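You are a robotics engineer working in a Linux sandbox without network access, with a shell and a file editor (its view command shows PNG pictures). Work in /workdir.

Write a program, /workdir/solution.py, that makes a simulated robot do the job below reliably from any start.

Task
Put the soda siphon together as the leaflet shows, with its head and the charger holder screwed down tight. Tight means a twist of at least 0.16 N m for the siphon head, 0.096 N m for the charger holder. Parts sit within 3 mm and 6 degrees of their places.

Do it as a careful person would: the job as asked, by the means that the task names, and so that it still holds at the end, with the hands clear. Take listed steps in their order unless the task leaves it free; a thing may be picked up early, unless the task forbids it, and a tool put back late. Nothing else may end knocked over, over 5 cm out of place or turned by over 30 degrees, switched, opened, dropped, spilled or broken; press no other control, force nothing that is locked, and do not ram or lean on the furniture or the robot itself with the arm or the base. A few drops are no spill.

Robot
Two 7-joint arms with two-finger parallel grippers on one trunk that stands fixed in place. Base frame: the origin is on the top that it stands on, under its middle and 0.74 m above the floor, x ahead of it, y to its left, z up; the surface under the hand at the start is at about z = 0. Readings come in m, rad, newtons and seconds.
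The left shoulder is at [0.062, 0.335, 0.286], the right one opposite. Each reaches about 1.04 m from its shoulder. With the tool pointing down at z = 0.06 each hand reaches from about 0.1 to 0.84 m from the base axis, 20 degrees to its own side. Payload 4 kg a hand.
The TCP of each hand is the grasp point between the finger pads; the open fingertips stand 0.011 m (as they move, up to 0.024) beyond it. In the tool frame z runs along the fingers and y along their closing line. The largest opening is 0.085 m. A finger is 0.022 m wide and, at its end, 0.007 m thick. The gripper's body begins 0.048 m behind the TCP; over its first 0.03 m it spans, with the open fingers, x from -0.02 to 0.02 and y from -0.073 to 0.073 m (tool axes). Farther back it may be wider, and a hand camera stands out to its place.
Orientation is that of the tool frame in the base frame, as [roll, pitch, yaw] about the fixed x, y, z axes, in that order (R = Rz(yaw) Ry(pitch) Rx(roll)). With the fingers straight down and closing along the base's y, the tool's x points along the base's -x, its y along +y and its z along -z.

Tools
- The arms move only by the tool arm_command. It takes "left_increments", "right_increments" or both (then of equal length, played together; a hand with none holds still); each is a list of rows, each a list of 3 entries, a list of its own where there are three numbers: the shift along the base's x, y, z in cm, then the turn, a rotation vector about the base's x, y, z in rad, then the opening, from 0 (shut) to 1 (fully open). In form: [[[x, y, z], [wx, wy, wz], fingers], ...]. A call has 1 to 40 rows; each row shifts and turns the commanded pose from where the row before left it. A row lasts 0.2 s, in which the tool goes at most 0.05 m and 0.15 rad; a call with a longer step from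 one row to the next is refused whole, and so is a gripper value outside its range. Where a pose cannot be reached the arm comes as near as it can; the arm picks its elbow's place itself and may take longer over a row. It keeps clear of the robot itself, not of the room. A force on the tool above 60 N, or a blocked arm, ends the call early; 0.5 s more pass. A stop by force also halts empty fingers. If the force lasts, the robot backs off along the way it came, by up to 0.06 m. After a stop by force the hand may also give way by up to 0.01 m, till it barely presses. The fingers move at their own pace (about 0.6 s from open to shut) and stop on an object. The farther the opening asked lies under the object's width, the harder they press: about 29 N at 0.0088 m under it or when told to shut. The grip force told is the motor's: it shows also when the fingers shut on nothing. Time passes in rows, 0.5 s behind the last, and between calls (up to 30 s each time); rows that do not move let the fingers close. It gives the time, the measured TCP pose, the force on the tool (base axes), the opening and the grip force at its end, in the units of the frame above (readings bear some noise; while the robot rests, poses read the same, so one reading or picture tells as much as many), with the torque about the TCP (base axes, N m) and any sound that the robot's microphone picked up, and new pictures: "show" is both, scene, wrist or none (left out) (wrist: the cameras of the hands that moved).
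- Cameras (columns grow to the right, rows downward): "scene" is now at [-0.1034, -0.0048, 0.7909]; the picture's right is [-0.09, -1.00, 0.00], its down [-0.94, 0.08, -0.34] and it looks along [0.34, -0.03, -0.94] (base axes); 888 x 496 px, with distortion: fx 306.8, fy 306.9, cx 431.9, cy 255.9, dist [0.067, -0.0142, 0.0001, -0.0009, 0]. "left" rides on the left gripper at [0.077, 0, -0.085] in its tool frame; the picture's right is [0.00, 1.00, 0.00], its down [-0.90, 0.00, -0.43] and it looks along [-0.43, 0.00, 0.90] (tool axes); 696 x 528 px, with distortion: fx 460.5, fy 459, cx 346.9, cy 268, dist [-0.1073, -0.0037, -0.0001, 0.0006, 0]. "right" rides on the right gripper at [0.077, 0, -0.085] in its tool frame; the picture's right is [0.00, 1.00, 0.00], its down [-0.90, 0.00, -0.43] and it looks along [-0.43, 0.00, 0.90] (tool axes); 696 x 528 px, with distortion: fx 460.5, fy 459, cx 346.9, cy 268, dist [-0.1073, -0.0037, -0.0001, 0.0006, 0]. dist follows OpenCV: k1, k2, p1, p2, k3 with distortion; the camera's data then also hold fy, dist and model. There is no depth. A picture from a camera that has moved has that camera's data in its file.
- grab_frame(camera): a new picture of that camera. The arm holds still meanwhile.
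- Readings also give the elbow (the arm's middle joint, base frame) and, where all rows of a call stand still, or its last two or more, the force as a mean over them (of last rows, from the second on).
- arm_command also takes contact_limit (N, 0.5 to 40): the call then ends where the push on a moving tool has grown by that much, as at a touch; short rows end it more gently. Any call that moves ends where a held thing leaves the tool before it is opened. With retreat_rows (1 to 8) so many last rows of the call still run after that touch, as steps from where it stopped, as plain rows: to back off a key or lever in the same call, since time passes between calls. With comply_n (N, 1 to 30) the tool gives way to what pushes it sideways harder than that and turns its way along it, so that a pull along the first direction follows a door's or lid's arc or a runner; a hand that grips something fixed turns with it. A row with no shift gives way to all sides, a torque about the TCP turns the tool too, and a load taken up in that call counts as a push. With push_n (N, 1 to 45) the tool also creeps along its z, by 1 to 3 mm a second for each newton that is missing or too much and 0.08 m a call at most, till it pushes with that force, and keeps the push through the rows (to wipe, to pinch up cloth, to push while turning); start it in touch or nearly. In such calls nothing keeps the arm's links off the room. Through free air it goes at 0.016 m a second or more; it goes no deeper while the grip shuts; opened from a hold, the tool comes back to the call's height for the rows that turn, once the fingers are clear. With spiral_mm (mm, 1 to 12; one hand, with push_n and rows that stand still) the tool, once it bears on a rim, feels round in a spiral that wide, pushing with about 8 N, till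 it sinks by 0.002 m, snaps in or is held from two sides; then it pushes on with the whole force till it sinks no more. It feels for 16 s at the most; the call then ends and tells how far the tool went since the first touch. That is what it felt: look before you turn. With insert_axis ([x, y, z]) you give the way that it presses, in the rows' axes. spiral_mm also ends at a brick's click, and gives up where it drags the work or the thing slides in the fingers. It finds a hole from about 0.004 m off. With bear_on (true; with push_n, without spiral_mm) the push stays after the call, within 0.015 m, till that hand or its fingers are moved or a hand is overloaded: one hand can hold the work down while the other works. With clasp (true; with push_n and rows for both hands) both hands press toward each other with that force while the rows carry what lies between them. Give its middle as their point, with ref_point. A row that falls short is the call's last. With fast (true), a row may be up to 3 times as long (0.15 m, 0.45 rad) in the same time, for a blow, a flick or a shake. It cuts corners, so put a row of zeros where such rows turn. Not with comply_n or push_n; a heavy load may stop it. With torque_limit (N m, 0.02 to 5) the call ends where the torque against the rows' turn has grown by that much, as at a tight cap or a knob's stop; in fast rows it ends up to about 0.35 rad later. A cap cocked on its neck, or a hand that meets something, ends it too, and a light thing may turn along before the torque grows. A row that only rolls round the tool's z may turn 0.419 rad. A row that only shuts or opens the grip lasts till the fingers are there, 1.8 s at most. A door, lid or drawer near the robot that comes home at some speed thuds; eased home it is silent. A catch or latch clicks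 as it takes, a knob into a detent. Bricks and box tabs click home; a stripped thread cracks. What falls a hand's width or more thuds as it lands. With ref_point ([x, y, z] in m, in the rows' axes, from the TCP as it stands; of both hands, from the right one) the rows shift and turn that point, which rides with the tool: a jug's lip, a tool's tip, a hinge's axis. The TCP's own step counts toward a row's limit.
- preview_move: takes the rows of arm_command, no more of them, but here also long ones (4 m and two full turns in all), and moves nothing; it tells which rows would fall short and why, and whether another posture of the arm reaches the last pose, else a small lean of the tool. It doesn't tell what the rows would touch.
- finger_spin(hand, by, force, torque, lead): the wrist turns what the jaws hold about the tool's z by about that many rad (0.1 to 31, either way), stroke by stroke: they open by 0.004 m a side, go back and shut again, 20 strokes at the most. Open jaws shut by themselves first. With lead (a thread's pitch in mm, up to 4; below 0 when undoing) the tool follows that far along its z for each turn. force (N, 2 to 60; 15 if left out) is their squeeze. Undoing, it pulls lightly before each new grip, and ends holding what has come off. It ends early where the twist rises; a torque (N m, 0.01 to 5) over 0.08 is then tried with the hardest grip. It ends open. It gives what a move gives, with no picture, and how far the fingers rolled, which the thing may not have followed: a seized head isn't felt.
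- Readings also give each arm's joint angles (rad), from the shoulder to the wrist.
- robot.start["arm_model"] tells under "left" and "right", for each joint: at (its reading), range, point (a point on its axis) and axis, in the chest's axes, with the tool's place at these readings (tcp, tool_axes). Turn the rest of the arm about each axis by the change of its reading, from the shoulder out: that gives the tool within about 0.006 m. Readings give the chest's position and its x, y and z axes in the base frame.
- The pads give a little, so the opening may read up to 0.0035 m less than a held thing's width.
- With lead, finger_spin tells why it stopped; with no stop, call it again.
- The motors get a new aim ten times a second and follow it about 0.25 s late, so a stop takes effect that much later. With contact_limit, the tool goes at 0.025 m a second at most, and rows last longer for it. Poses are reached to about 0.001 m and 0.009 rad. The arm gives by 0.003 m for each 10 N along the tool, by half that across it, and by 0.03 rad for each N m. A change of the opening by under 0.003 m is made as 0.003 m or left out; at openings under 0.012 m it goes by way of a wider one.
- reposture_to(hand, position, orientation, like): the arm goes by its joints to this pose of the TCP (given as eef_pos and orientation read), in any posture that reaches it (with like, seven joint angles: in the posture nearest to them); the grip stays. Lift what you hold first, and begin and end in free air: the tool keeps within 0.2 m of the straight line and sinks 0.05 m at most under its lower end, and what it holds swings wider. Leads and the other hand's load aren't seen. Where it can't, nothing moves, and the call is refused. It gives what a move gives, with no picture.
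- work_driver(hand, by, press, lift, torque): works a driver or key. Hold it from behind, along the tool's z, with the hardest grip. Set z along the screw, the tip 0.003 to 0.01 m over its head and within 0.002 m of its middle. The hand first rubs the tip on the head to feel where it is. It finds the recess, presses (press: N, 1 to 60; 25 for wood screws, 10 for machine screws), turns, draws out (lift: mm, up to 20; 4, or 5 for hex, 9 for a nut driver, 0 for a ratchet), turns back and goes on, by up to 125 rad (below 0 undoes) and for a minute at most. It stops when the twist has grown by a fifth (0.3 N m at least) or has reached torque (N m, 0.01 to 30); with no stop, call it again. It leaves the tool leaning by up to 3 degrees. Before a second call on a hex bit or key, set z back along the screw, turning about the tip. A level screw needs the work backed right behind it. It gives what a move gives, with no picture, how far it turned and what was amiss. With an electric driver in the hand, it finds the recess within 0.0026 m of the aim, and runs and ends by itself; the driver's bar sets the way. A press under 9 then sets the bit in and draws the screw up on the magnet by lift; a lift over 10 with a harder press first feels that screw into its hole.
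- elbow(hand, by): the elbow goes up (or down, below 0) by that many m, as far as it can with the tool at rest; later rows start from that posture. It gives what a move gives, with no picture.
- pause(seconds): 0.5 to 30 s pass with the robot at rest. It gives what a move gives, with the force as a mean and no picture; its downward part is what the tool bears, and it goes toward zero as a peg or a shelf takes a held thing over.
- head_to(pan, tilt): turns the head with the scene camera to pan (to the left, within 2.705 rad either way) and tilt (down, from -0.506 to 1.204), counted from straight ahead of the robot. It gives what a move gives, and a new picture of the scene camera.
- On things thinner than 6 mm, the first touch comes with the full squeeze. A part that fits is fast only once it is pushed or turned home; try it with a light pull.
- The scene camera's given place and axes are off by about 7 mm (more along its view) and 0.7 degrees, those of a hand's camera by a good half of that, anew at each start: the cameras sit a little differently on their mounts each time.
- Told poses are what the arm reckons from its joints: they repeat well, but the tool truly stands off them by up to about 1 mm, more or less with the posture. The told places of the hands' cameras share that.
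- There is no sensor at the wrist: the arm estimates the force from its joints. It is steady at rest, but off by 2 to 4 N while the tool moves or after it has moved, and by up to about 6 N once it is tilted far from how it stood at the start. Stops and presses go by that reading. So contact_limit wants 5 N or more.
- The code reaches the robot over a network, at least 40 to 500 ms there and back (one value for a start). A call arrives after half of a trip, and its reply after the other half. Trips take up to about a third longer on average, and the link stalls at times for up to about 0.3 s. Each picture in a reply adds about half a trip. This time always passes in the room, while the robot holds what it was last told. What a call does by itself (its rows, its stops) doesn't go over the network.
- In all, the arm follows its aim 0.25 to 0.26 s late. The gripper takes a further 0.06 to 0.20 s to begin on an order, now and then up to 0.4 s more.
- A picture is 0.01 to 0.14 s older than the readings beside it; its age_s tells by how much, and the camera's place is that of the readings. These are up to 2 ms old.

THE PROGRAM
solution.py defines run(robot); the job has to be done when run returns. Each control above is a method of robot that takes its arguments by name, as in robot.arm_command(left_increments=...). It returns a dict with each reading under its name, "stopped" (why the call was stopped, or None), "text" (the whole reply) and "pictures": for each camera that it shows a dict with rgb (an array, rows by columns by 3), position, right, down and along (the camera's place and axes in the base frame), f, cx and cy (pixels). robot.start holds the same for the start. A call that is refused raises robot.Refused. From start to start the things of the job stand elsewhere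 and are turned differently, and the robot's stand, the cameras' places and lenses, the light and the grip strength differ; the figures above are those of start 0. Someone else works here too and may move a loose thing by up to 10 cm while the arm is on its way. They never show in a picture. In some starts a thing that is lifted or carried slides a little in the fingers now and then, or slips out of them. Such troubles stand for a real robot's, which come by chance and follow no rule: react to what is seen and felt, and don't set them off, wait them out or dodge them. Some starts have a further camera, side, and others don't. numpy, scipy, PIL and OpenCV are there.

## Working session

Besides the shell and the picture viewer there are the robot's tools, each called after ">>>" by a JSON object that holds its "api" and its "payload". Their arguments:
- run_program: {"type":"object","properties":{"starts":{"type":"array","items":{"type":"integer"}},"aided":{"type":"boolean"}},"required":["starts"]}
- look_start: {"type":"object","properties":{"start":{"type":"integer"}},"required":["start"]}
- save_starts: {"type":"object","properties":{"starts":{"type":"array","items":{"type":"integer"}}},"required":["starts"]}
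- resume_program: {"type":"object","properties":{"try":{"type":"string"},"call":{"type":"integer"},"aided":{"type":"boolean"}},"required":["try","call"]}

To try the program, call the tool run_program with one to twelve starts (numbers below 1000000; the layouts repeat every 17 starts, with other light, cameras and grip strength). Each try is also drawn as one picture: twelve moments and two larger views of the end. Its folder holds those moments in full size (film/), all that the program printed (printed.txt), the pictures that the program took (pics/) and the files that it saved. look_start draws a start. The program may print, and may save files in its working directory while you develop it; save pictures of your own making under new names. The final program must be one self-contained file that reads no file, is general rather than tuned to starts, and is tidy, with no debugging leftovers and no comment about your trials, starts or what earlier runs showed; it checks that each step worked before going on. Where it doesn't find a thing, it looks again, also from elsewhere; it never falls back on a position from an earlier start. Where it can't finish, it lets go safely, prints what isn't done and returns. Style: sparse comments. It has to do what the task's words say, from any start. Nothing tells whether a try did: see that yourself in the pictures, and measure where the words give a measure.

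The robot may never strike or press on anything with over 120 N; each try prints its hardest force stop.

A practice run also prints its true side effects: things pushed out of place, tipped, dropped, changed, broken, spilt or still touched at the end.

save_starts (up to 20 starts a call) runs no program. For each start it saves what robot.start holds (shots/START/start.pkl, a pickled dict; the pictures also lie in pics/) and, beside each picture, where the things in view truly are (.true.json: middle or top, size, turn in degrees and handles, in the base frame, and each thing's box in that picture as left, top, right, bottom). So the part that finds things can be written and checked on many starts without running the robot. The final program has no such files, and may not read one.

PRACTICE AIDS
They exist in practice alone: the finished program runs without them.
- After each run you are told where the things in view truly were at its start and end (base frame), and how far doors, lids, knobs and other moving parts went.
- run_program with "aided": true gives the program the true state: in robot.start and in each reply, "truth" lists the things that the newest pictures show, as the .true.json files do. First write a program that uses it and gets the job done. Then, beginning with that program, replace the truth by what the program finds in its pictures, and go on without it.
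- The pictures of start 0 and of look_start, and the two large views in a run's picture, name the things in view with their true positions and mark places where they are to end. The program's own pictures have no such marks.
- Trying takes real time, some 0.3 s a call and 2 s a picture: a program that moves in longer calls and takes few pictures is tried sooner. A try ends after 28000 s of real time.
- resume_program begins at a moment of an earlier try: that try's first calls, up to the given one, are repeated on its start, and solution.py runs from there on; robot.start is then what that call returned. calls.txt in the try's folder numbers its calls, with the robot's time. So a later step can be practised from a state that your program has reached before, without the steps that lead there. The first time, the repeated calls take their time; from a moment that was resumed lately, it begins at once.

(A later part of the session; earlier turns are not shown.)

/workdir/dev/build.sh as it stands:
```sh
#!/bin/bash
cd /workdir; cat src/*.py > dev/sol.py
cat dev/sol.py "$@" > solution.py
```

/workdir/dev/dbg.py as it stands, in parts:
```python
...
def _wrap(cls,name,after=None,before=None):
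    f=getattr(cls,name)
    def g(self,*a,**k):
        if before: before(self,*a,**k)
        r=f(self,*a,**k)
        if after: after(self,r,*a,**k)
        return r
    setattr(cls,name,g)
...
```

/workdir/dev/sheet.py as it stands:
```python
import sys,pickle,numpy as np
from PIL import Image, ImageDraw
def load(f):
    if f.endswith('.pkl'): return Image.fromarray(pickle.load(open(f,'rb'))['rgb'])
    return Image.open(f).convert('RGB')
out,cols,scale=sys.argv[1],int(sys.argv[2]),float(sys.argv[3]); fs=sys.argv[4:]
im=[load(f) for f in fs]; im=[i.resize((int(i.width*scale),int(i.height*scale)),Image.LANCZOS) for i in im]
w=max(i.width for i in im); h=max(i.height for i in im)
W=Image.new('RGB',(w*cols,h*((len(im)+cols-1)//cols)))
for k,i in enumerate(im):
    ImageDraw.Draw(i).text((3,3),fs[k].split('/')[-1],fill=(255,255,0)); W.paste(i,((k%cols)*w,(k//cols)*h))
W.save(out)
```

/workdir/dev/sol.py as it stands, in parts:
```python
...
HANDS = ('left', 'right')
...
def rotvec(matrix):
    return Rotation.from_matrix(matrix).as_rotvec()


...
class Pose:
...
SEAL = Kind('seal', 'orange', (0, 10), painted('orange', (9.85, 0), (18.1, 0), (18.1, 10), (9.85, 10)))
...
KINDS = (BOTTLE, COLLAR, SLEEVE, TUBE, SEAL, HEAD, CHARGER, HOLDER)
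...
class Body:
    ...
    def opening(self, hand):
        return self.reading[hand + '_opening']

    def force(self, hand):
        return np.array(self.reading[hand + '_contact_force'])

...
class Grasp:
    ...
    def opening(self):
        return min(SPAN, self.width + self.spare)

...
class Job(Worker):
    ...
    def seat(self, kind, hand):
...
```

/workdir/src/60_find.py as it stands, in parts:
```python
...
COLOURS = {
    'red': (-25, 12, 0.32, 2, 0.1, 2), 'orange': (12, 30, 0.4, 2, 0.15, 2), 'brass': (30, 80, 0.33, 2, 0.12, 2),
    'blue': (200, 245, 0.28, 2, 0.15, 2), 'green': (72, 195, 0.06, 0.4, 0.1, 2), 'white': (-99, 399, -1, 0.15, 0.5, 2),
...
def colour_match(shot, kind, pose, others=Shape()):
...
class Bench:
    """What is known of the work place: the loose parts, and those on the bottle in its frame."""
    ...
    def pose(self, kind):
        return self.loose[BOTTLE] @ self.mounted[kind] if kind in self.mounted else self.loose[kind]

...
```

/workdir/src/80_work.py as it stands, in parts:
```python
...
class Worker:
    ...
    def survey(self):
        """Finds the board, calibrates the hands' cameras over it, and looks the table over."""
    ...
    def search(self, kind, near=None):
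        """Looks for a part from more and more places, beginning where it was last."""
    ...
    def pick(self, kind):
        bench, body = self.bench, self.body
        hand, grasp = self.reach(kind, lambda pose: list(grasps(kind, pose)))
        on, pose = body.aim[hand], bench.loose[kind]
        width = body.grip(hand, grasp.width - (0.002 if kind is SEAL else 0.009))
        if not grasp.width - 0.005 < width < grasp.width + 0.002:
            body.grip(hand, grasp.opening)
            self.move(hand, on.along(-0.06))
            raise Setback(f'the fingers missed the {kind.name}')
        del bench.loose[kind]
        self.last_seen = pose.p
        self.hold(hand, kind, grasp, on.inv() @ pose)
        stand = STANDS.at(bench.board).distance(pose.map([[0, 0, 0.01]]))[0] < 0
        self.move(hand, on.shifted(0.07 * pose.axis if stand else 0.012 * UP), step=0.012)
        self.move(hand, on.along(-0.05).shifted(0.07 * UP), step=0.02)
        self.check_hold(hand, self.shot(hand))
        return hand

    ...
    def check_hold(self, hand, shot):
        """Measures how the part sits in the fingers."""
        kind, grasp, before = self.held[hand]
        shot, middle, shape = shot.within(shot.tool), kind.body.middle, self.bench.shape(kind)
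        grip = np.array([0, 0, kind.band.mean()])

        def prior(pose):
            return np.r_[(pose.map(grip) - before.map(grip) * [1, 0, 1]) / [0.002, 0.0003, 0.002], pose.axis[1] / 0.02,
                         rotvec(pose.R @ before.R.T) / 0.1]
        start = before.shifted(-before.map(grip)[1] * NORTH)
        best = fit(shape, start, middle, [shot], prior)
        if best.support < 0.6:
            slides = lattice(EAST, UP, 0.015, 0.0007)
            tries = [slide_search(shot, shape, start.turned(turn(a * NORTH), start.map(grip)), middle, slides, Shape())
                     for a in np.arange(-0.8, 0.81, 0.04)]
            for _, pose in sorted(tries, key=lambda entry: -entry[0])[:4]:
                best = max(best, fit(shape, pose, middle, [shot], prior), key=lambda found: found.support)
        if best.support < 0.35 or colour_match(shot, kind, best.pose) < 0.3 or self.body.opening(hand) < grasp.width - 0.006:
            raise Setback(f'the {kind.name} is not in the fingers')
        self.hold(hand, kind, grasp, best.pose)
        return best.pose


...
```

>>> {"api": "run_program", "payload": {"starts": [4], "aided": true}}

```text
start 4: the program ran to its end; ended at 196 s after 136 calls; force stops 0; side effects: siphon seal is still touched; picture: runs/011_start4/film.png
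truly, at the start (base frame, m): siphon bottle middle [0.3, 0.028, 0.09], turned -146.0 degrees; neck collar middle [0.286, 0.155, 0.015], turned -88.0 degrees; level sleeve middle [0.073, 0.168, 0.025], turned 102.0 degrees; riser tube middle [0.337, 0.232, 0.091], turned -90.0 degrees; rubber seal middle [0.155, 0.095, 0.005], turned -130.0 degrees; soda charger middle [0.324, -0.148, 0.042], turned -65.0 degrees; siphon head middle [0.153, -0.083, 0.025], turned -108.0 degrees; charger holder middle [0.277, -0.289, 0.027], turned 113.0 degrees; green work board middle [0.357, -0.028, 0.035], turned -90.0 degrees
truly, at the end (base frame, m): siphon bottle middle [0.3, 0.028, 0.09], turned -145.0 degrees; neck collar middle [0.3, 0.028, 0.145], turned -115.0 degrees; level sleeve middle [0.3, 0.029, 0.154], turned 58.0 degrees; riser tube middle [0.3, 0.029, 0.107], turned -125.0 degrees; rubber seal middle [0.299, 0.028, 0.199], turned -148.0 degrees; soda charger middle [0.324, -0.148, 0.042], turned -65.0 degrees; siphon head middle [0.153, -0.083, 0.025], turned -108.0 degrees; charger holder middle [0.276, -0.287, 0.027], turned 118.0 degrees; green work board middle [0.357, -0.028, 0.035], turned -90.0 degrees
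survey {'bottle': array([0.3  , 0.028, 0.008]), 'head': array([ 0.191, -0.093,  0.026]), 'tube': array([0.338, 0.232, 0.009]), 'seal': array([ 0.155,  0.095, -0.001]), 'charger': array([ 0.324, -0.148,  0.01 ]), 'collar': array([0.287, 0.155, 0.008]), 'sleeve': array([ 0.074,  0.168, -0.001]), 'holder': array([ 0.248, -0.303,  0.028])} 44.5 66.98022723197937
  reach collar left lean 0.0 beyond 0.0 spare 0.02 t 81.3
   held collar [-0.178 -0.021 15.852] -0.2 -0.0 w 0.0539 38.6
   held collar [-0.161 -0.019 15.843] -0.1 -0.1 w 0.0539 38.5
   off [ 0.26 -0.31 14.89] tilt 0.06
   held collar [-0.168 -0.023 15.849] -0.2 -0.1 w 0.0539 38.7
   off [ 0.52 -0.21 18.42] tilt 0.15
   held collar [-0.156 -0.024 15.835] -0.2 -0.1 w 0.0539 38.3
   off [-0.36  0.78  0.18] tilt 0.07
   stopped None left 1.5 F [ 1.3 -1.4 -0.2]
   sits [  0.9   0.1 131.5] 0.0 0.85
  reach sleeve right lean 0.0 beyond 0.0 spare 0.02 t 114.3
   held sleeve [-0.684  0.012 19.766] -0.1 -0.0 w 0.0361 30.5
   held sleeve [-0.486  0.008 19.536] -0.1 -0.1 w 0.0361 30.4
   off [ 0.06 -0.79 15.21] tilt 0.56
   held sleeve [-0.49   0.007 19.543] -0.1 -0.1 w 0.0361 30.9
   off [-0.3   0.26 17.75] tilt 0.33
   held sleeve [-0.494 -0.005 19.544] -0.1 -0.1 w 0.0361 30.6
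   off [0.39 0.03 0.01] tilt 0.29
   stopped None left 1.1 F [0.9 0.1 0.5]
   sits [ -0.3  -0.2 121.1] 0.3 0.62
  reach tube left lean 0.0 beyond 0.0 spare 0.02 t 145.7
   held tube [-1.271 -0.043 22.182] -1.0 0.1 w 0.0176 32.1
   held tube [-0.745  0.013 21.486] -1.5 0.0 w 0.0176 31.9
   off [-0.82  0.35 15.26] tilt 0.71
   held tube [-0.788  0.001 21.451] -1.0 0.1 w 0.0176 32.1
   off [ 1.87  0.75 15.67] tilt 0.83
   held tube [-0.408  0.004 20.815] -0.8 0.1 w 0.0176 32.2
   off [-0.31 -1.01  0.88] tilt 0.26
   stopped None left 2.7 F [ 2.  -1.2  0.9]
   sits [-0.4 -1.6 15.7] 0.6 0.78
  reach seal right lean 0.0 beyond 0.0 spare 0.02 t 185.7
   held seal [-1.043  0.016 19.817] 1.0 0.0 w 0.0348 2.1
   held seal [-1.028  0.003 19.844] 1.0 0.1 w 0.0348 1.9
   off [-1.05 -0.53 14.65] tilt 0.38
   held seal [-1.135  0.006 19.941] 1.2 0.0 w 0.0348 2.0
   off [-0.54  0.24 15.01] tilt 0.44
SETBACK the seal is not in the fingers
```

```bash
cd /workdir && cat > dev/ov.py <<'EOF'
import sys,glob,cv2,numpy as np
d=sorted(glob.glob(f'/workdir/runs/{sys.argv[1]}*'))[0]; a,b=int(sys.argv[2]),int(sys.argv[3]); cols=int(sys.argv[4]) if len(sys.argv)>4 else 5
fs=sorted(glob.glob(d+'/ov_*.jpg')); fs=fs[a:b] if a<0 and b else fs[a:] if a<0 else fs[max(a-1,0):b]
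ims=[cv2.imread(f) for f in fs]
while len(ims)%cols: ims.append(ims[0]*0)
cv2.imwrite('/workdir/pics/a.png',np.vstack([np.hstack(ims[i:i+cols]) for i in range(0,len(ims),cols)]))
EOF
python3 dev/ov.py 011 -15 0; ls runs/011_start4/pics | tail -3; python3 dev/sheet.py pics/b.png 2 1 $(ls runs/011_start4/pics/*.png | tail -2)
```

```text
157_right.png
159_right.json
159_right.png
```

View /workdir/pics/a.png

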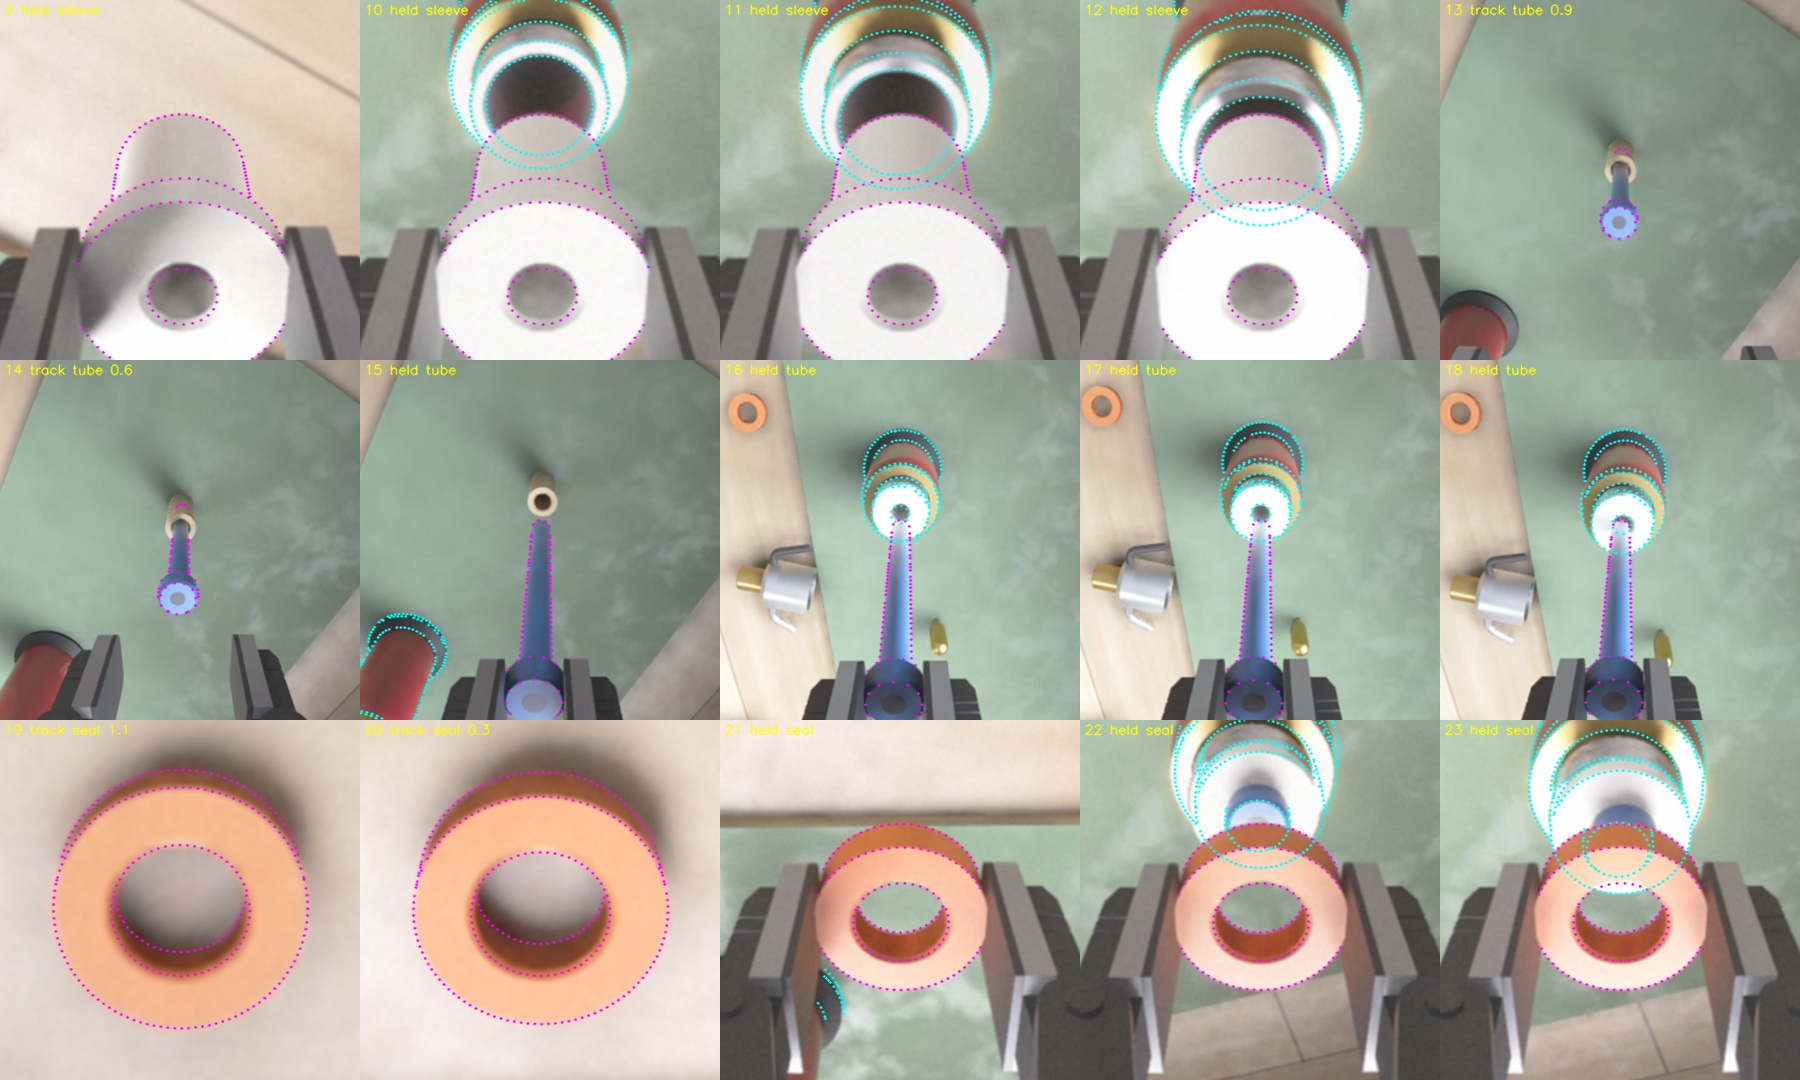

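View /workdir/pics/b.png

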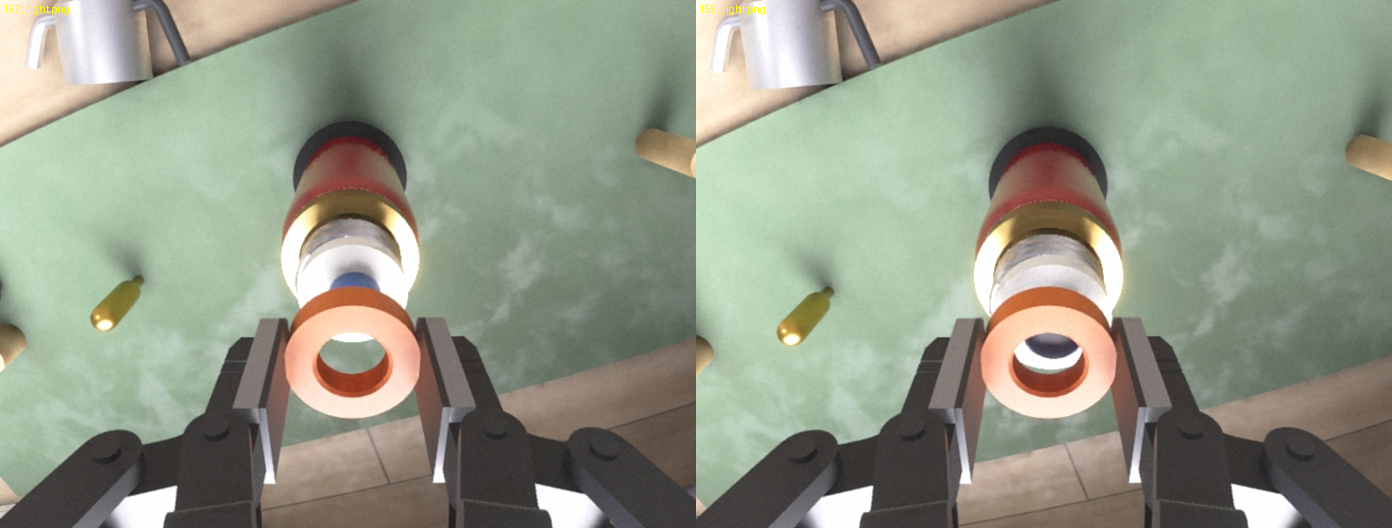

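```bash
cd /workdir && sed -i "s/'orange': (12, 30, 0.4, 2/'orange': (10, 29, 0.34, 2/" src/60_find.py && python3 - <<'EOF'
s=open('/workdir/src/80_work.py').read()
s=s.replace("if best.support < 0.35 or colour_match(shot, kind, best.pose) < 0.3 or self.body.opening(hand) < grasp.width - 0.006:","if best.support < 0.35 or self.body.reading[hand + '_finger_force'] < 1:")
s=s.replace("(0.002 if kind is SEAL else 0.009)","(0.005 if kind is SEAL else 0.009)")
s=s.replace("if not grasp.width - 0.005 < width","if not grasp.width - 0.0046 < width")
open('/workdir/src/80_work.py','w').write(s)
EOF
cat >> dev/dbg.py <<'EOF'
def _line(self,r,hand,goal,*a,**k):
    if VERB[0]:
        p=self.pose(hand); print('      line',hand[0],'err',((p.p-goal.p)*1000).round(2),(rotvec(p.R@goal.R.T)*1000).round(1),r,'F',self.force(hand),'M',self.reading[hand+'_moment'],'w',self.opening(hand),self.reading[hand+'_finger_force'],'t',self.reading['clock'])
VERB=[0]
_wrap(Body,'line',_line)
def dump(job,tag):
    pickle.dump(({q.name:(p.p,p.R) for q,p in job.bench.loose.items()},{q.name:(p.p,p.R) for q,p in job.bench.mounted.items()},(job.bench.board.p,job.bench.board.R),{h:(m.p,m.R) for h,m in job.mount.items()},job.gains,{h:(job.body.aim[h].p,job.body.aim[h].R) for h in HANDS},job.body.asked,job.body.robot.start['arm_model'] and {k:v for k,v in job.body.robot.start.items() if k not in('pictures','truth')}),open(f'state_{tag}.pkl','wb')); print('DUMP',tag,job.body.reading['clock'])
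def restore(robot,run,tag):
    import glob
    K={k.name:k for k in KINDS}; l,m,b,mo,g,aim,asked,st=pickle.load(open(glob.glob(f'/workdir/runs/{run}*/state_{tag}.pkl')[0],'rb'))
    now=dict(robot.start); robot.start=st; job=Job(robot); job.body.reading.update(now); job.bench=Bench(Pose(*b),job.body.frame)
    job.bench.loose={K[k]:Pose(*v) for k,v in l.items()}; job.bench.mounted={K[k]:Pose(*v) for k,v in m.items()}
    job.mount={h:Pose(*v) for h,v in mo.items()}; job.gains=g; job.body.aim={h:Pose(*v) for h,v in aim.items()}; job.body.asked=asked
    return job
EOF
cat > dev/x2.py <<'EOF'

def run(robot):
    job=Job(robot); t0=time.time()
    job.survey(); VERB[0]=1
    for k in KINDS[1:6]:
        for i in range(4):
            try:
                if k not in job.bench.loose: job.search(k,getattr(job,'last_seen',None))
                h=job.pick(k); job.seat(k,h); break
            except Setback as e:
                print('SETBACK',e)
                if job.held: return
        dump(job,k.name)
    print('done')
EOF
dev/build.sh dev/dbg.py dev/x2.py
```

```text
(no output)
```

>>> {"api": "run_program", "payload": {"starts": [4,10], "aided": true}}

```text
start 4: the program ran to its end; ended at 183 s after 123 calls; force stops 0; side effects: none; picture: runs/012_start4/film.png
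truly, at the start (base frame, m): siphon bottle middle [0.3, 0.028, 0.09], turned -146.0 degrees; neck collar middle [0.286, 0.155, 0.015], turned -88.0 degrees; level sleeve middle [0.073, 0.168, 0.025], turned 102.0 degrees; riser tube middle [0.337, 0.232, 0.091], turned -90.0 degrees; rubber seal middle [0.155, 0.095, 0.005], turned -130.0 degrees; soda charger middle [0.324, -0.148, 0.042], turned -65.0 degrees; siphon head middle [0.153, -0.083, 0.025], turned -108.0 degrees; charger holder middle [0.277, -0.289, 0.027], turned 113.0 degrees; green work board middle [0.357, -0.028, 0.035], turned -90.0 degrees
truly, at the end (base frame, m): siphon bottle middle [0.3, 0.028, 0.09], turned -146.0 degrees; neck collar middle [0.301, 0.027, 0.145], turned -109.0 degrees; level sleeve middle [0.3, 0.027, 0.154], turned 60.0 degrees; riser tube middle [0.3, 0.027, 0.107], turned -121.0 degrees; rubber seal middle [0.157, 0.095, 0.005], turned -142.0 degrees; soda charger middle [0.324, -0.148, 0.042], turned -65.0 degrees; siphon head middle [0.153, -0.083, 0.025], turned -108.0 degrees; charger holder middle [0.276, -0.287, 0.027], turned 118.0 degrees; green work board middle [0.357, -0.028, 0.035], turned -90.0 degrees
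0.01 0.71 0.91] [ 4.9 -1.4  2.7] None F [1.3 0.3 0.2] M [-0.07, 0.1, 0.13] w 0.0176 32.1 t 145.2
   held tube [-0.92  -0.041 22.3  ] -0.7 0.3 w 0.0176 32.1
   held tube [ 0.02   0.059 20.748] -0.5 0.2 w 0.0176 32.3
   off [-1.8  -0.67 16.64] tilt 0.36
      line l err [-0.21  0.19  0.2 ] [0.1 2.3 1.3] None F [ 1.5 -1.5  2. ] M [0.31, 0.12, 0.1] w 0.0176 31.3 t 150.1
   held tube [ 0.481  0.08  20.054] -0.4 0.2 w 0.0176 31.3
   off [ 0.99  0.64 15.56] tilt 0.1
      line l err [-0.28  0.45 -0.15] [0.5 1.3 1.3] None F [ 1.2 -1.1  1. ] M [0.23, 0.05, 0.06] w 0.0176 30.9 t 151.2
   held tube [ 0.636  0.096 19.838] -0.4 0.2 w 0.0176 30.9
   off [ 0.49 -0.   -0.22] tilt 0.04
      line l err [-0.09 -0.06 -0.37] [-0.2  1.6  1.3] None F [ 0.8 -0.8  1.8] M [0.22, 0.01, 0.04] w 0.0176 31.7 t 152.1
      line l err [ 0.03 -0.09  0.13] [-0.2  1.6  1.3] None F [-0.3  1.2  2. ] M [-0.15, -0.13, 0.13] w 0.0176 31.5 t 154.3
      line l err [ 0.21 -0.12  1.93] [-0.2  1.6  1.3] None F [-0.3  0.2  0.2] M [0.0, -0.15, 0.17] w 0.0176 31.3 t 162.3
   stopped None left 2.9 F [-0.3  0.2  0.2]
      line l err [ 0.31 -0.22  1.83] [-0.2  1.6  1.3] None F [-0.2  0.2  0.3] M [0.01, -0.17, 0.17] w 0.0297 0.1 t 163.2
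      line l err [ 0.12 -0.32  2.03] [-0.2  1.6  1.3] None F [-0.3 -0.7 -1.9] M [0.08, -0.15, 0.11] w 0.0297 0.1 t 164.4
   sits [-0.5  0.3 15.4] 0.5 0.79
      line l err [ 0.12 -0.22  2.03] [-0.2  1.6  1.3] None F [ 1.5  0.5 -1.5] M [-0.03, 0.09, 0.13] w 0.0297 0.0 t 165.5
DUMP tube 165.5
      line r err [ 0.32 -0.05 -0.01] [0.6 3.1 1. ] None F [1.3 0.9 1.2] M [-0.06, -0.02, -0.03] w 0.0561 0.1 t 176.1
      line r err [-0.61  0.02 -0.67] [-1.2 -3.3 -0.2] None F [1.6 0.4 0. ] M [0.1, 0.08, 0.05] w 0.0561 0.0 t 177.4
      line r err [-0.3   0.13 -0.47] [-1.2 -3.3 -0.2] None F [1.1 0.4 0.2] M [0.1, 0.02, 0.11] w 0.0561 0.1 t 179.4
  reach seal right lean 0.0 beyond 0.0 spare 0.02 t 179.4
      line r err [-0.3   0.23 -0.17] [-1.2 -3.3 -0.2] None F [1.1 0.5 0.9] M [0.12, 0.0, 0.1] w 0.0332 7.1 t 180.6
      line r err [-0.3   0.03  0.13] [ 1.  -3.3 -0.1] None F [ 1.6 -0.1 -0.9] M [0.16, 0.06, -0.18] w 0.0332 7.0 t 181.3
      line r err [  0.18   0.31 -11.07] [-1.2 -3.3 -0.2] stopped in row 6 (right hand): the held thing left the tool; the commanded pose is now the measured one F [ 0.4 -0.3 -1.2] M [0.2, 0.07, 0.07] w 0.0308 0.0 t 182.9
SETBACK the right hand stopped: stopped in row 6 (right hand): the held thing left the tool; the commanded pose is now the measured one

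start 10: the program ran to its end; ended at 271 s after 169 calls; force stops 0; side effects: none; picture: runs/012_start10/film.png
truly, at the start (base frame, m): siphon bottle middle [0.305, 0.067, 0.09], turned 149.0 degrees; neck collar middle [0.223, 0.251, 0.015], turned -27.0 degrees; level sleeve middle [0.302, 0.343, 0.034], turned 28.0 degrees; riser tube middle [0.337, 0.232, 0.091], turned -90.0 degrees; rubber seal middle [0.168, 0.076, 0.005], turned -65.0 degrees; soda charger middle [0.321, -0.364, 0.042], turned 127.0 degrees; siphon head middle [0.164, -0.165, 0.025], turned -155.0 degrees; charger holder middle [0.161, -0.077, 0.018], turned -14.0 degrees; green work board middle [0.357, -0.028, 0.035], turned -90.0 degrees
truly, at the end (base frame, m): siphon bottle middle [0.305, 0.068, 0.09], turned 150.0 degrees; neck collar middle [0.305, 0.068, 0.145], turned -49.0 degrees; level sleeve middle [0.305, 0.069, 0.154], turned -39.0 degrees; riser tube middle [0.305, 0.069, 0.107], turned -108.0 degrees; rubber seal middle [0.305, 0.069, 0.184], turned -84.0 degrees; soda charger middle [0.321, -0.364, 0.042], turned 127.0 degrees; siphon head middle [0.307, 0.071, 0.203], turned 56.0 degrees; charger holder middle [0.161, -0.077, 0.018], turned -14.0 degrees; green work board middle [0.357, -0.028, 0.035], turned -90.0 degrees
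.2 -1.8 -2.8] None F [-1.2 -0.4 -1. ] M [0.01, -0.21, 0.02] w 0.0483 0.1 t 230.1
DUMP seal 230.1
      line r err [-0.24 -0.55 -0.38] [-6.4  0.4 -1.6] None F [ 1.8  0.8 -0.4] M [-0.2, 0.21, 0.08] w 0.0483 0.1 t 236.7
      line r err [-0.11 -0.14 -0.45] [-2.   0.6 -2.3] None F [ 1.3 -0.2 -0.5] M [-0.23, 0.21, 0.09] w 0.0483 0.0 t 239.1
      line r err [-0.45  0.05 -0.8 ] [-2.   0.6 -2.3] None F [2.1 0.1 0.8] M [0.02, 0.33, 0.04] w 0.0483 0.0 t 241.3
  reach head right lean 60.0 beyond 0.0043 spare 0.02 t 241.3
      line r err [-0.55  0.35 -0.9 ] [-1.1  1.  -2.3] None F [2.2 0.1 1.2] M [0.08, 0.33, 0.05] w 0.0269 20.6 t 242.6
      line r err [ 0.15 -0.25 -0.2 ] [ 0.8  1.8 -2.3] None F [ 4.3  0.  -1.1] M [0.04, 0.59, -0.33] w 0.0269 20.3 t 243.8
      line r err [ 0.32 -0.14 -0.4 ] [ 0.8  1.8 -2.3] None F [ 2.6 -0.5 -2. ] M [0.1, 0.38, -0.11] w 0.0269 20.1 t 245.8
   held head [ 1.995  0.005 18.631] -59.7 0.7 w 0.0269 20.1
   held head [ 1.839  0.054 19.628] -60.5 0.6 w 0.0269 20.2
   off [ 0.87 -0.58 13.26] tilt 0.71
      line r err [-0.12 -0.47 -0.1 ] [-5.4  0.2  2.2] None F [ 2.8 -0.3 -1.2] M [-0.01, 0.32, 0.07] w 0.0269 20.5 t 257.2
   held head [ 1.84   0.083 19.621] -60.4 0.7 w 0.0269 20.5
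   off [ 0.35 -0.63 20.03] tilt 0.25
      line r err [ 0.31 -0.08 -0.71] [-2.4 -0.8  2.7] None F [ 1.  -0.3 -1.4] M [-0.07, 0.15, 0.2] w 0.0269 20.1 t 259.1
   held head [ 1.877  0.115 19.494] -60.4 0.7 w 0.0269 20.1
   off [-0.36  0.44 19.86] tilt 0.13
      line r err [-0.12 -0.33 -0.49] [-2.7 -2.   0.6] None F [ 1.1  0.2 -2.3] M [-0.06, 0.04, 0.03] w 0.0269 20.1 t 260.7
   held head [ 1.851  0.103 19.567] -60.5 0.7 w 0.0269 20.1
   off [-0.5  -0.19 -0.1 ] tilt 0.2
      line r err [ 0.3  -0.45  0.29] [ 1.1 -4.1  0.3] None F [ 1.   0.8 -2. ] M [-0.08, 0.08, -0.08] w 0.0269 20.6 t 262.2
      line r err [-0.28 -0.05  1.49] [-1.1 -6.7  1.7] None F [3.1 1.8 3.1] M [-0.31, 0.27, 0.02] w 0.0269 19.7 t 264.8
      line r err [0.23 0.65 4.19] [ 0.8 -9.2 -0.9] None F [2.6 1.9 8. ] M [-0.33, 0.17, 0.05] w 0.0269 19.8 t 265.7
   stopped None left 5.2 F [2.6 1.9 8. ]
      line r err [0.33 0.75 4.09] [-0.2 -9.   0.3] None F [1.9 0.6 0.1] M [-0.19, 0.16, 0.08] w 0.0393 0.1 t 267.9
      line r err [-0.26 -0.14  0.48] [-1.2  0.6 -0.8] None F [2.5 0.1 0. ] M [-0.12, 0.21, -0.11] w 0.0393 0.1 t 269.4
   sits [  0.5   1.3 155.9] 0.6 0.63
      line r err [-0.16 -0.54  0.28] [-1.5  1.7  0.4] None F [2.4 1.1 0.7] M [-0.15, 0.22, -0.11] w 0.0393 0.1 t 271.0
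DUMP head 271.0
done
```

```bash
cd /workdir && ls -la . src dev && wc -l src/*.py && cat src/10_base.py src/20_arm.py
```

```text
.:
total 112
drwxr-xr-x  9 agent agent  4096 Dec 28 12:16 .
drwxr-xr-x 22 root  root   4096 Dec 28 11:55 ..
drwxr-xr-x 19 agent agent  4096 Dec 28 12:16 data
drwxr-xr-x  2 agent agent  4096 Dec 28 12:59 dev
drwxr-xr-x  2 agent agent  4096 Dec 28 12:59 pics
drwxr-xr-x 30 agent agent  4096 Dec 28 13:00 runs
drwxr-xr-x 19 agent agent  4096 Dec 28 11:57 shots
-rw-r--r--  1 agent agent 76894 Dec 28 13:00 solution.py
drwxr-xr-x  2 agent agent  4096 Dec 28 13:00 src
drwxr-xr-x  3 agent agent  4096 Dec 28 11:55 start0

dev:
total 808
drwxr-xr-x 2 agent agent   4096 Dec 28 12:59 .
drwxr-xr-x 9 agent agent   4096 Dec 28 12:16 ..
-rw-r--r-- 1 agent agent   6670 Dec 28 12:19 ba.py
-rw-r--r-- 1 agent agent   2876 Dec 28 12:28 boards.pkl
-rwxr-xr-x 1 agent agent     85 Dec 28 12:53 build.sh
-rw-r--r-- 1 agent agent 571224 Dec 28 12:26 col.pkl
-rw-r--r-- 1 agent agent   3588 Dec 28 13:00 dbg.py
-rw-r--r-- 1 agent agent   1126 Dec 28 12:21 dims.json
-rw-r--r-- 1 agent agent   1127 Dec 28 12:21 dims_a.json
-rw-r--r-- 1 agent agent   2758 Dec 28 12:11 e.py
-rw-r--r-- 1 agent agent    855 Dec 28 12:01 geo.py
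-rw-r--r-- 1 agent agent   1854 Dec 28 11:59 lib0.py
-rw-r--r-- 1 agent agent   5777 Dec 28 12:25 mounts.pkl
-rw-r--r-- 1 agent agent   5811 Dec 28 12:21 mounts_a.pkl
-rw-r--r-- 1 agent agent   5811 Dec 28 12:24 mounts_ba.pkl
-rw-r--r-- 1 agent agent    457 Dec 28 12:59 ov.py
-rw-r--r-- 1 agent agent  22417 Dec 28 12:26 poses.pkl
-rw-r--r-- 1 agent agent  22538 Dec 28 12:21 poses_a.pkl
-rw-r--r-- 1 agent agent    646 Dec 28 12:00 sheet.py
-rw-r--r-- 1 agent agent  72869 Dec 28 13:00 sol.py
-rw-r--r-- 1 agent agent    692 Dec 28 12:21 t_b.py
-rw-r--r-- 1 agent agent   1198 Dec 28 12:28 t_board.py
-rw-r--r-- 1 agent agent    959 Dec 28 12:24 t_cal.py
-rw-r--r-- 1 agent agent   1934 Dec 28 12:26 t_col.py
-rw-r--r-- 1 agent agent   2458 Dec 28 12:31 t_det.py
-rw-r--r-- 1 agent agent    814 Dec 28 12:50 t_grasp.py
-rw-r--r-- 1 agent agent    928 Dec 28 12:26 t_init.py
-rw-r--r-- 1 agent agent    479 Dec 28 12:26 t_ov.py
-rw-r--r-- 1 agent agent   1976 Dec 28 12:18 vis.py
-rw-r--r-- 1 agent agent   1599 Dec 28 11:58 x1.py
-rw-r--r-- 1 agent agent    437 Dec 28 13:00 x2.py
-rw-r--r-- 1 agent agent   2448 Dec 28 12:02 xlib.py

src:
total 100
drwxr-xr-x 2 agent agent  4096 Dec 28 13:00 .
drwxr-xr-x 9 agent agent  4096 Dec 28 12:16 ..
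-rw-r--r-- 1 agent agent  2080 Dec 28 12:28 10_base.py
-rw-r--r-- 1 agent agent  4101 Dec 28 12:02 20_arm.py
-rw-r--r-- 1 agent agent 12672 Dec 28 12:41 30_shapes.py
-rw-r--r-- 1 agent agent 10747 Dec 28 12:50 40_motion.py
-rw-r--r-- 1 agent agent 11741 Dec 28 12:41 50_fit.py
-rw-r--r-- 1 agent agent 12183 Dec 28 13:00 60_find.py
-rw-r--r-- 1 agent agent  4286 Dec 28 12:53 70_grasp.py
-rw-r--r-- 1 agent agent 10823 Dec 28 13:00 80_work.py
-rw-r--r-- 1 agent agent  4236 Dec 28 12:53 90_job.py
   82 src/10_base.py
   83 src/20_arm.py
  233 src/30_shapes.py
  207 src/40_motion.py
  220 src/50_fit.py
  226 src/60_find.py
   76 src/70_grasp.py
  227 src/80_work.py
   78 src/90_job.py
 1432 total
"""Puts the soda siphon together as its leaflet shows."""
import copy

import cv2
import numpy as np
from scipy.optimize import linprog
from scipy.spatial.transform import Rotation

UP = np.array([0.0, 0.0, 1.0])
HANDS = ('left', 'right')
OTHER = {'left': 'right', 'right': 'left'}


def unit(v):
    v = np.asarray(v, float)
    return v / np.maximum(np.linalg.norm(v, axis=-1, keepdims=True), 1e-12)


def turn(vector):
    return Rotation.from_rotvec(vector).as_matrix()


def rotvec(matrix):
    return Rotation.from_matrix(matrix).as_rotvec()


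def heading(angle):
    return np.array([np.cos(angle), np.sin(angle), 0.0])


def angle_between(a, b):
    return float(np.arccos(np.clip(unit(a) @ unit(b), -1, 1)))


def swing(a, b):
    """The shortest rotation that takes direction a to direction b."""
    normal = np.cross(unit(a), unit(b))
    if np.linalg.norm(normal) < 1e-9:
        normal = frame_about(a)[:, 0]
    return turn(unit(normal) * angle_between(a, b))


def frame_about(z, x=None):
    z = unit(z)
    if x is None:
        x = np.eye(3)[np.argmin(np.abs(z))]
    x = unit(x - z * (z @ x))
    return np.column_stack([x, np.cross(z, x), z])


class Pose:
    def __init__(self, p, R):
        self.p = np.array(p, float)
        self.R = np.array(R, float)

    def __matmul__(self, other):
        return Pose(self.p + self.R @ other.p, self.R @ other.R)

    @property
    def axis(self):
        return self.R[:, 2]

    def inv(self):
        return Pose(-self.R.T @ self.p, self.R.T)

    def map(self, points):
        return np.asarray(points, float) @ self.R.T + self.p

    def unmap(self, points):
        return (np.asarray(points, float) - self.p) @ self.R

    def shifted(self, by):
        return Pose(self.p + by, self.R)

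    def along(self, by):
        return Pose(self.p + by * self.axis, self.R)

    def turned(self, R, about):
        return Pose(about + R @ (self.p - about), R @ self.R)

    def toward(self, other, share):
        return Pose(self.p + share * (other.p - self.p), turn(share * rotvec(other.R @ self.R.T)) @ self.R)


# ---------------------------------------------------------------- arm kinematics

def skew(a):
    return np.array([[0, -a[2], a[1]], [a[2], 0, -a[0]], [-a[1], a[0], 0]])


def about_axis(axis, angles):
    k = skew(axis)
    return np.eye(3) + np.sin(angles)[:, None, None] * k + (1 - np.cos(angles))[:, None, None] * (k @ k)


class Arm:
    """Kinematics of one arm, for many postures at once."""
    SWIVELS = np.radians(np.arange(-80, 81, 20))

    def __init__(self, start, hand):
        model = start['arm_model'][hand]
        chest = Pose(start['chest position'], np.array(start['chest axes']).T)
        self.limit = np.array(model['range'])
        self.zero = np.array(model['at'])
        self.point = chest.map(model['point'])
        self.axis = unit(np.array(model['axis']) @ chest.R.T)
        self.tool = Pose(chest.map(model['tcp']), Rotation.from_euler('xyz', start[hand + '_orientation']).as_matrix())
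        points, axes, p, R = self.forward(np.zeros((1, 7)))
        self.zero, self.point, self.axis, self.tool = np.zeros(7), points[0], axes[0], Pose(p[0], R[0])
        self.upper, self.lower, self.reach = np.diff(np.r_[self.point[[1, 3, 5], 2], self.tool.p[2]])

    def forward(self, q):
        n = len(q)
        R, t = np.tile(np.eye(3), (n, 1, 1)), np.zeros((n, 3))
        points, axes = np.empty((n, 7, 3)), np.empty((n, 7, 3))
        for j in range(7):
            points[:, j] = R @ self.point[j] + t
            axes[:, j] = R @ self.axis[j]
            R = R @ about_axis(self.axis[j], q[:, j] - self.zero[j])
            t = points[:, j] - R @ self.point[j]
        return points, axes, R @ self.tool.p + t, R @ self.tool.R

    def pose(self, q):
        _, _, p, R = self.forward(np.array([q]))
        return Pose(p[0], R[0])

    def settle(self, q, goal, steps=3):
        """Least joint motion from postures q to the goal; also tells which of them got there."""
        for step in range(steps + 1):
            points, axes, p, R = self.forward(q)
            miss = np.hstack([goal.p - p, 0.3 * rotvec(goal.R @ R.transpose(0, 2, 1))])
            if step == steps:
                return q, np.linalg.norm(miss, axis=1) < 0.002
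            J = np.concatenate([np.cross(axes, p[:, None] - points), 0.3 * axes], axis=2)
            gram = J.transpose(0, 2, 1) @ J + 2e-5 * np.eye(6)
            q = q + np.clip((J @ np.linalg.solve(gram, miss[..., None]))[..., 0], -0.4, 0.4)

    def slack(self, q):
        return np.minimum(q - self.limit[:, 0], self.limit[:, 1] - q).min(axis=-1)

    def postures(self, goal, slack=0.1):
        """Postures with the elbow up that reach the goal."""
        shoulder = self.point[1]
        span = goal.p - self.reach * goal.axis - shoulder
        length = np.linalg.norm(span)
        foot = (length ** 2 + self.upper ** 2 - self.lower ** 2) / (2 * length)
        if abs(foot) > 0.995 * self.upper:
            return np.empty((0, 7))
        frame = frame_about(span, UP + [1e-3, 0, 0])
        out = np.cos(self.SWIVELS)[:, None] * frame[:, 0] + np.sin(self.SWIVELS)[:, None] * frame[:, 1]
        elbow = np.tile(foot * frame[:, 2] + np.sqrt(self.upper ** 2 - foot ** 2) * out, (4, 1))
        n = len(elbow)
        bends = (np.repeat([1, 1, -1, -1], n // 4), np.ones(n), np.repeat([1, -1, 1, -1], n // 4))
        q, R = np.zeros((n, 7)), np.tile(np.eye(3), (n, 1, 1))
        for j, link, bend in zip((0, 2, 4), (elbow, span - elbow, np.tile(goal.axis, (n, 1))), bends):
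            local = np.einsum('nij,ni->nj', R, unit(link))
            lean = np.cross(self.axis[j + 1], UP)
            side = np.cross(self.axis[j], lean)
            q[:, j] = np.arctan2(bend * (local @ side), bend * (local @ lean))
            q[:, j + 1] = bend * np.arccos(np.clip(local[:, 2], -1, 1))
            R = R @ about_axis(self.axis[j], q[:, j]) @ about_axis(self.axis[j + 1], q[:, j + 1])
        q[:, 6] = rotvec(R.transpose(0, 2, 1) @ goal.R @ self.tool.R.T) @ self.axis[6]
        q, reached = self.settle(q, goal)
        q = (q + np.pi) % (2 * np.pi) - np.pi
        return q[reached & (self.slack(q) > slack)]
```

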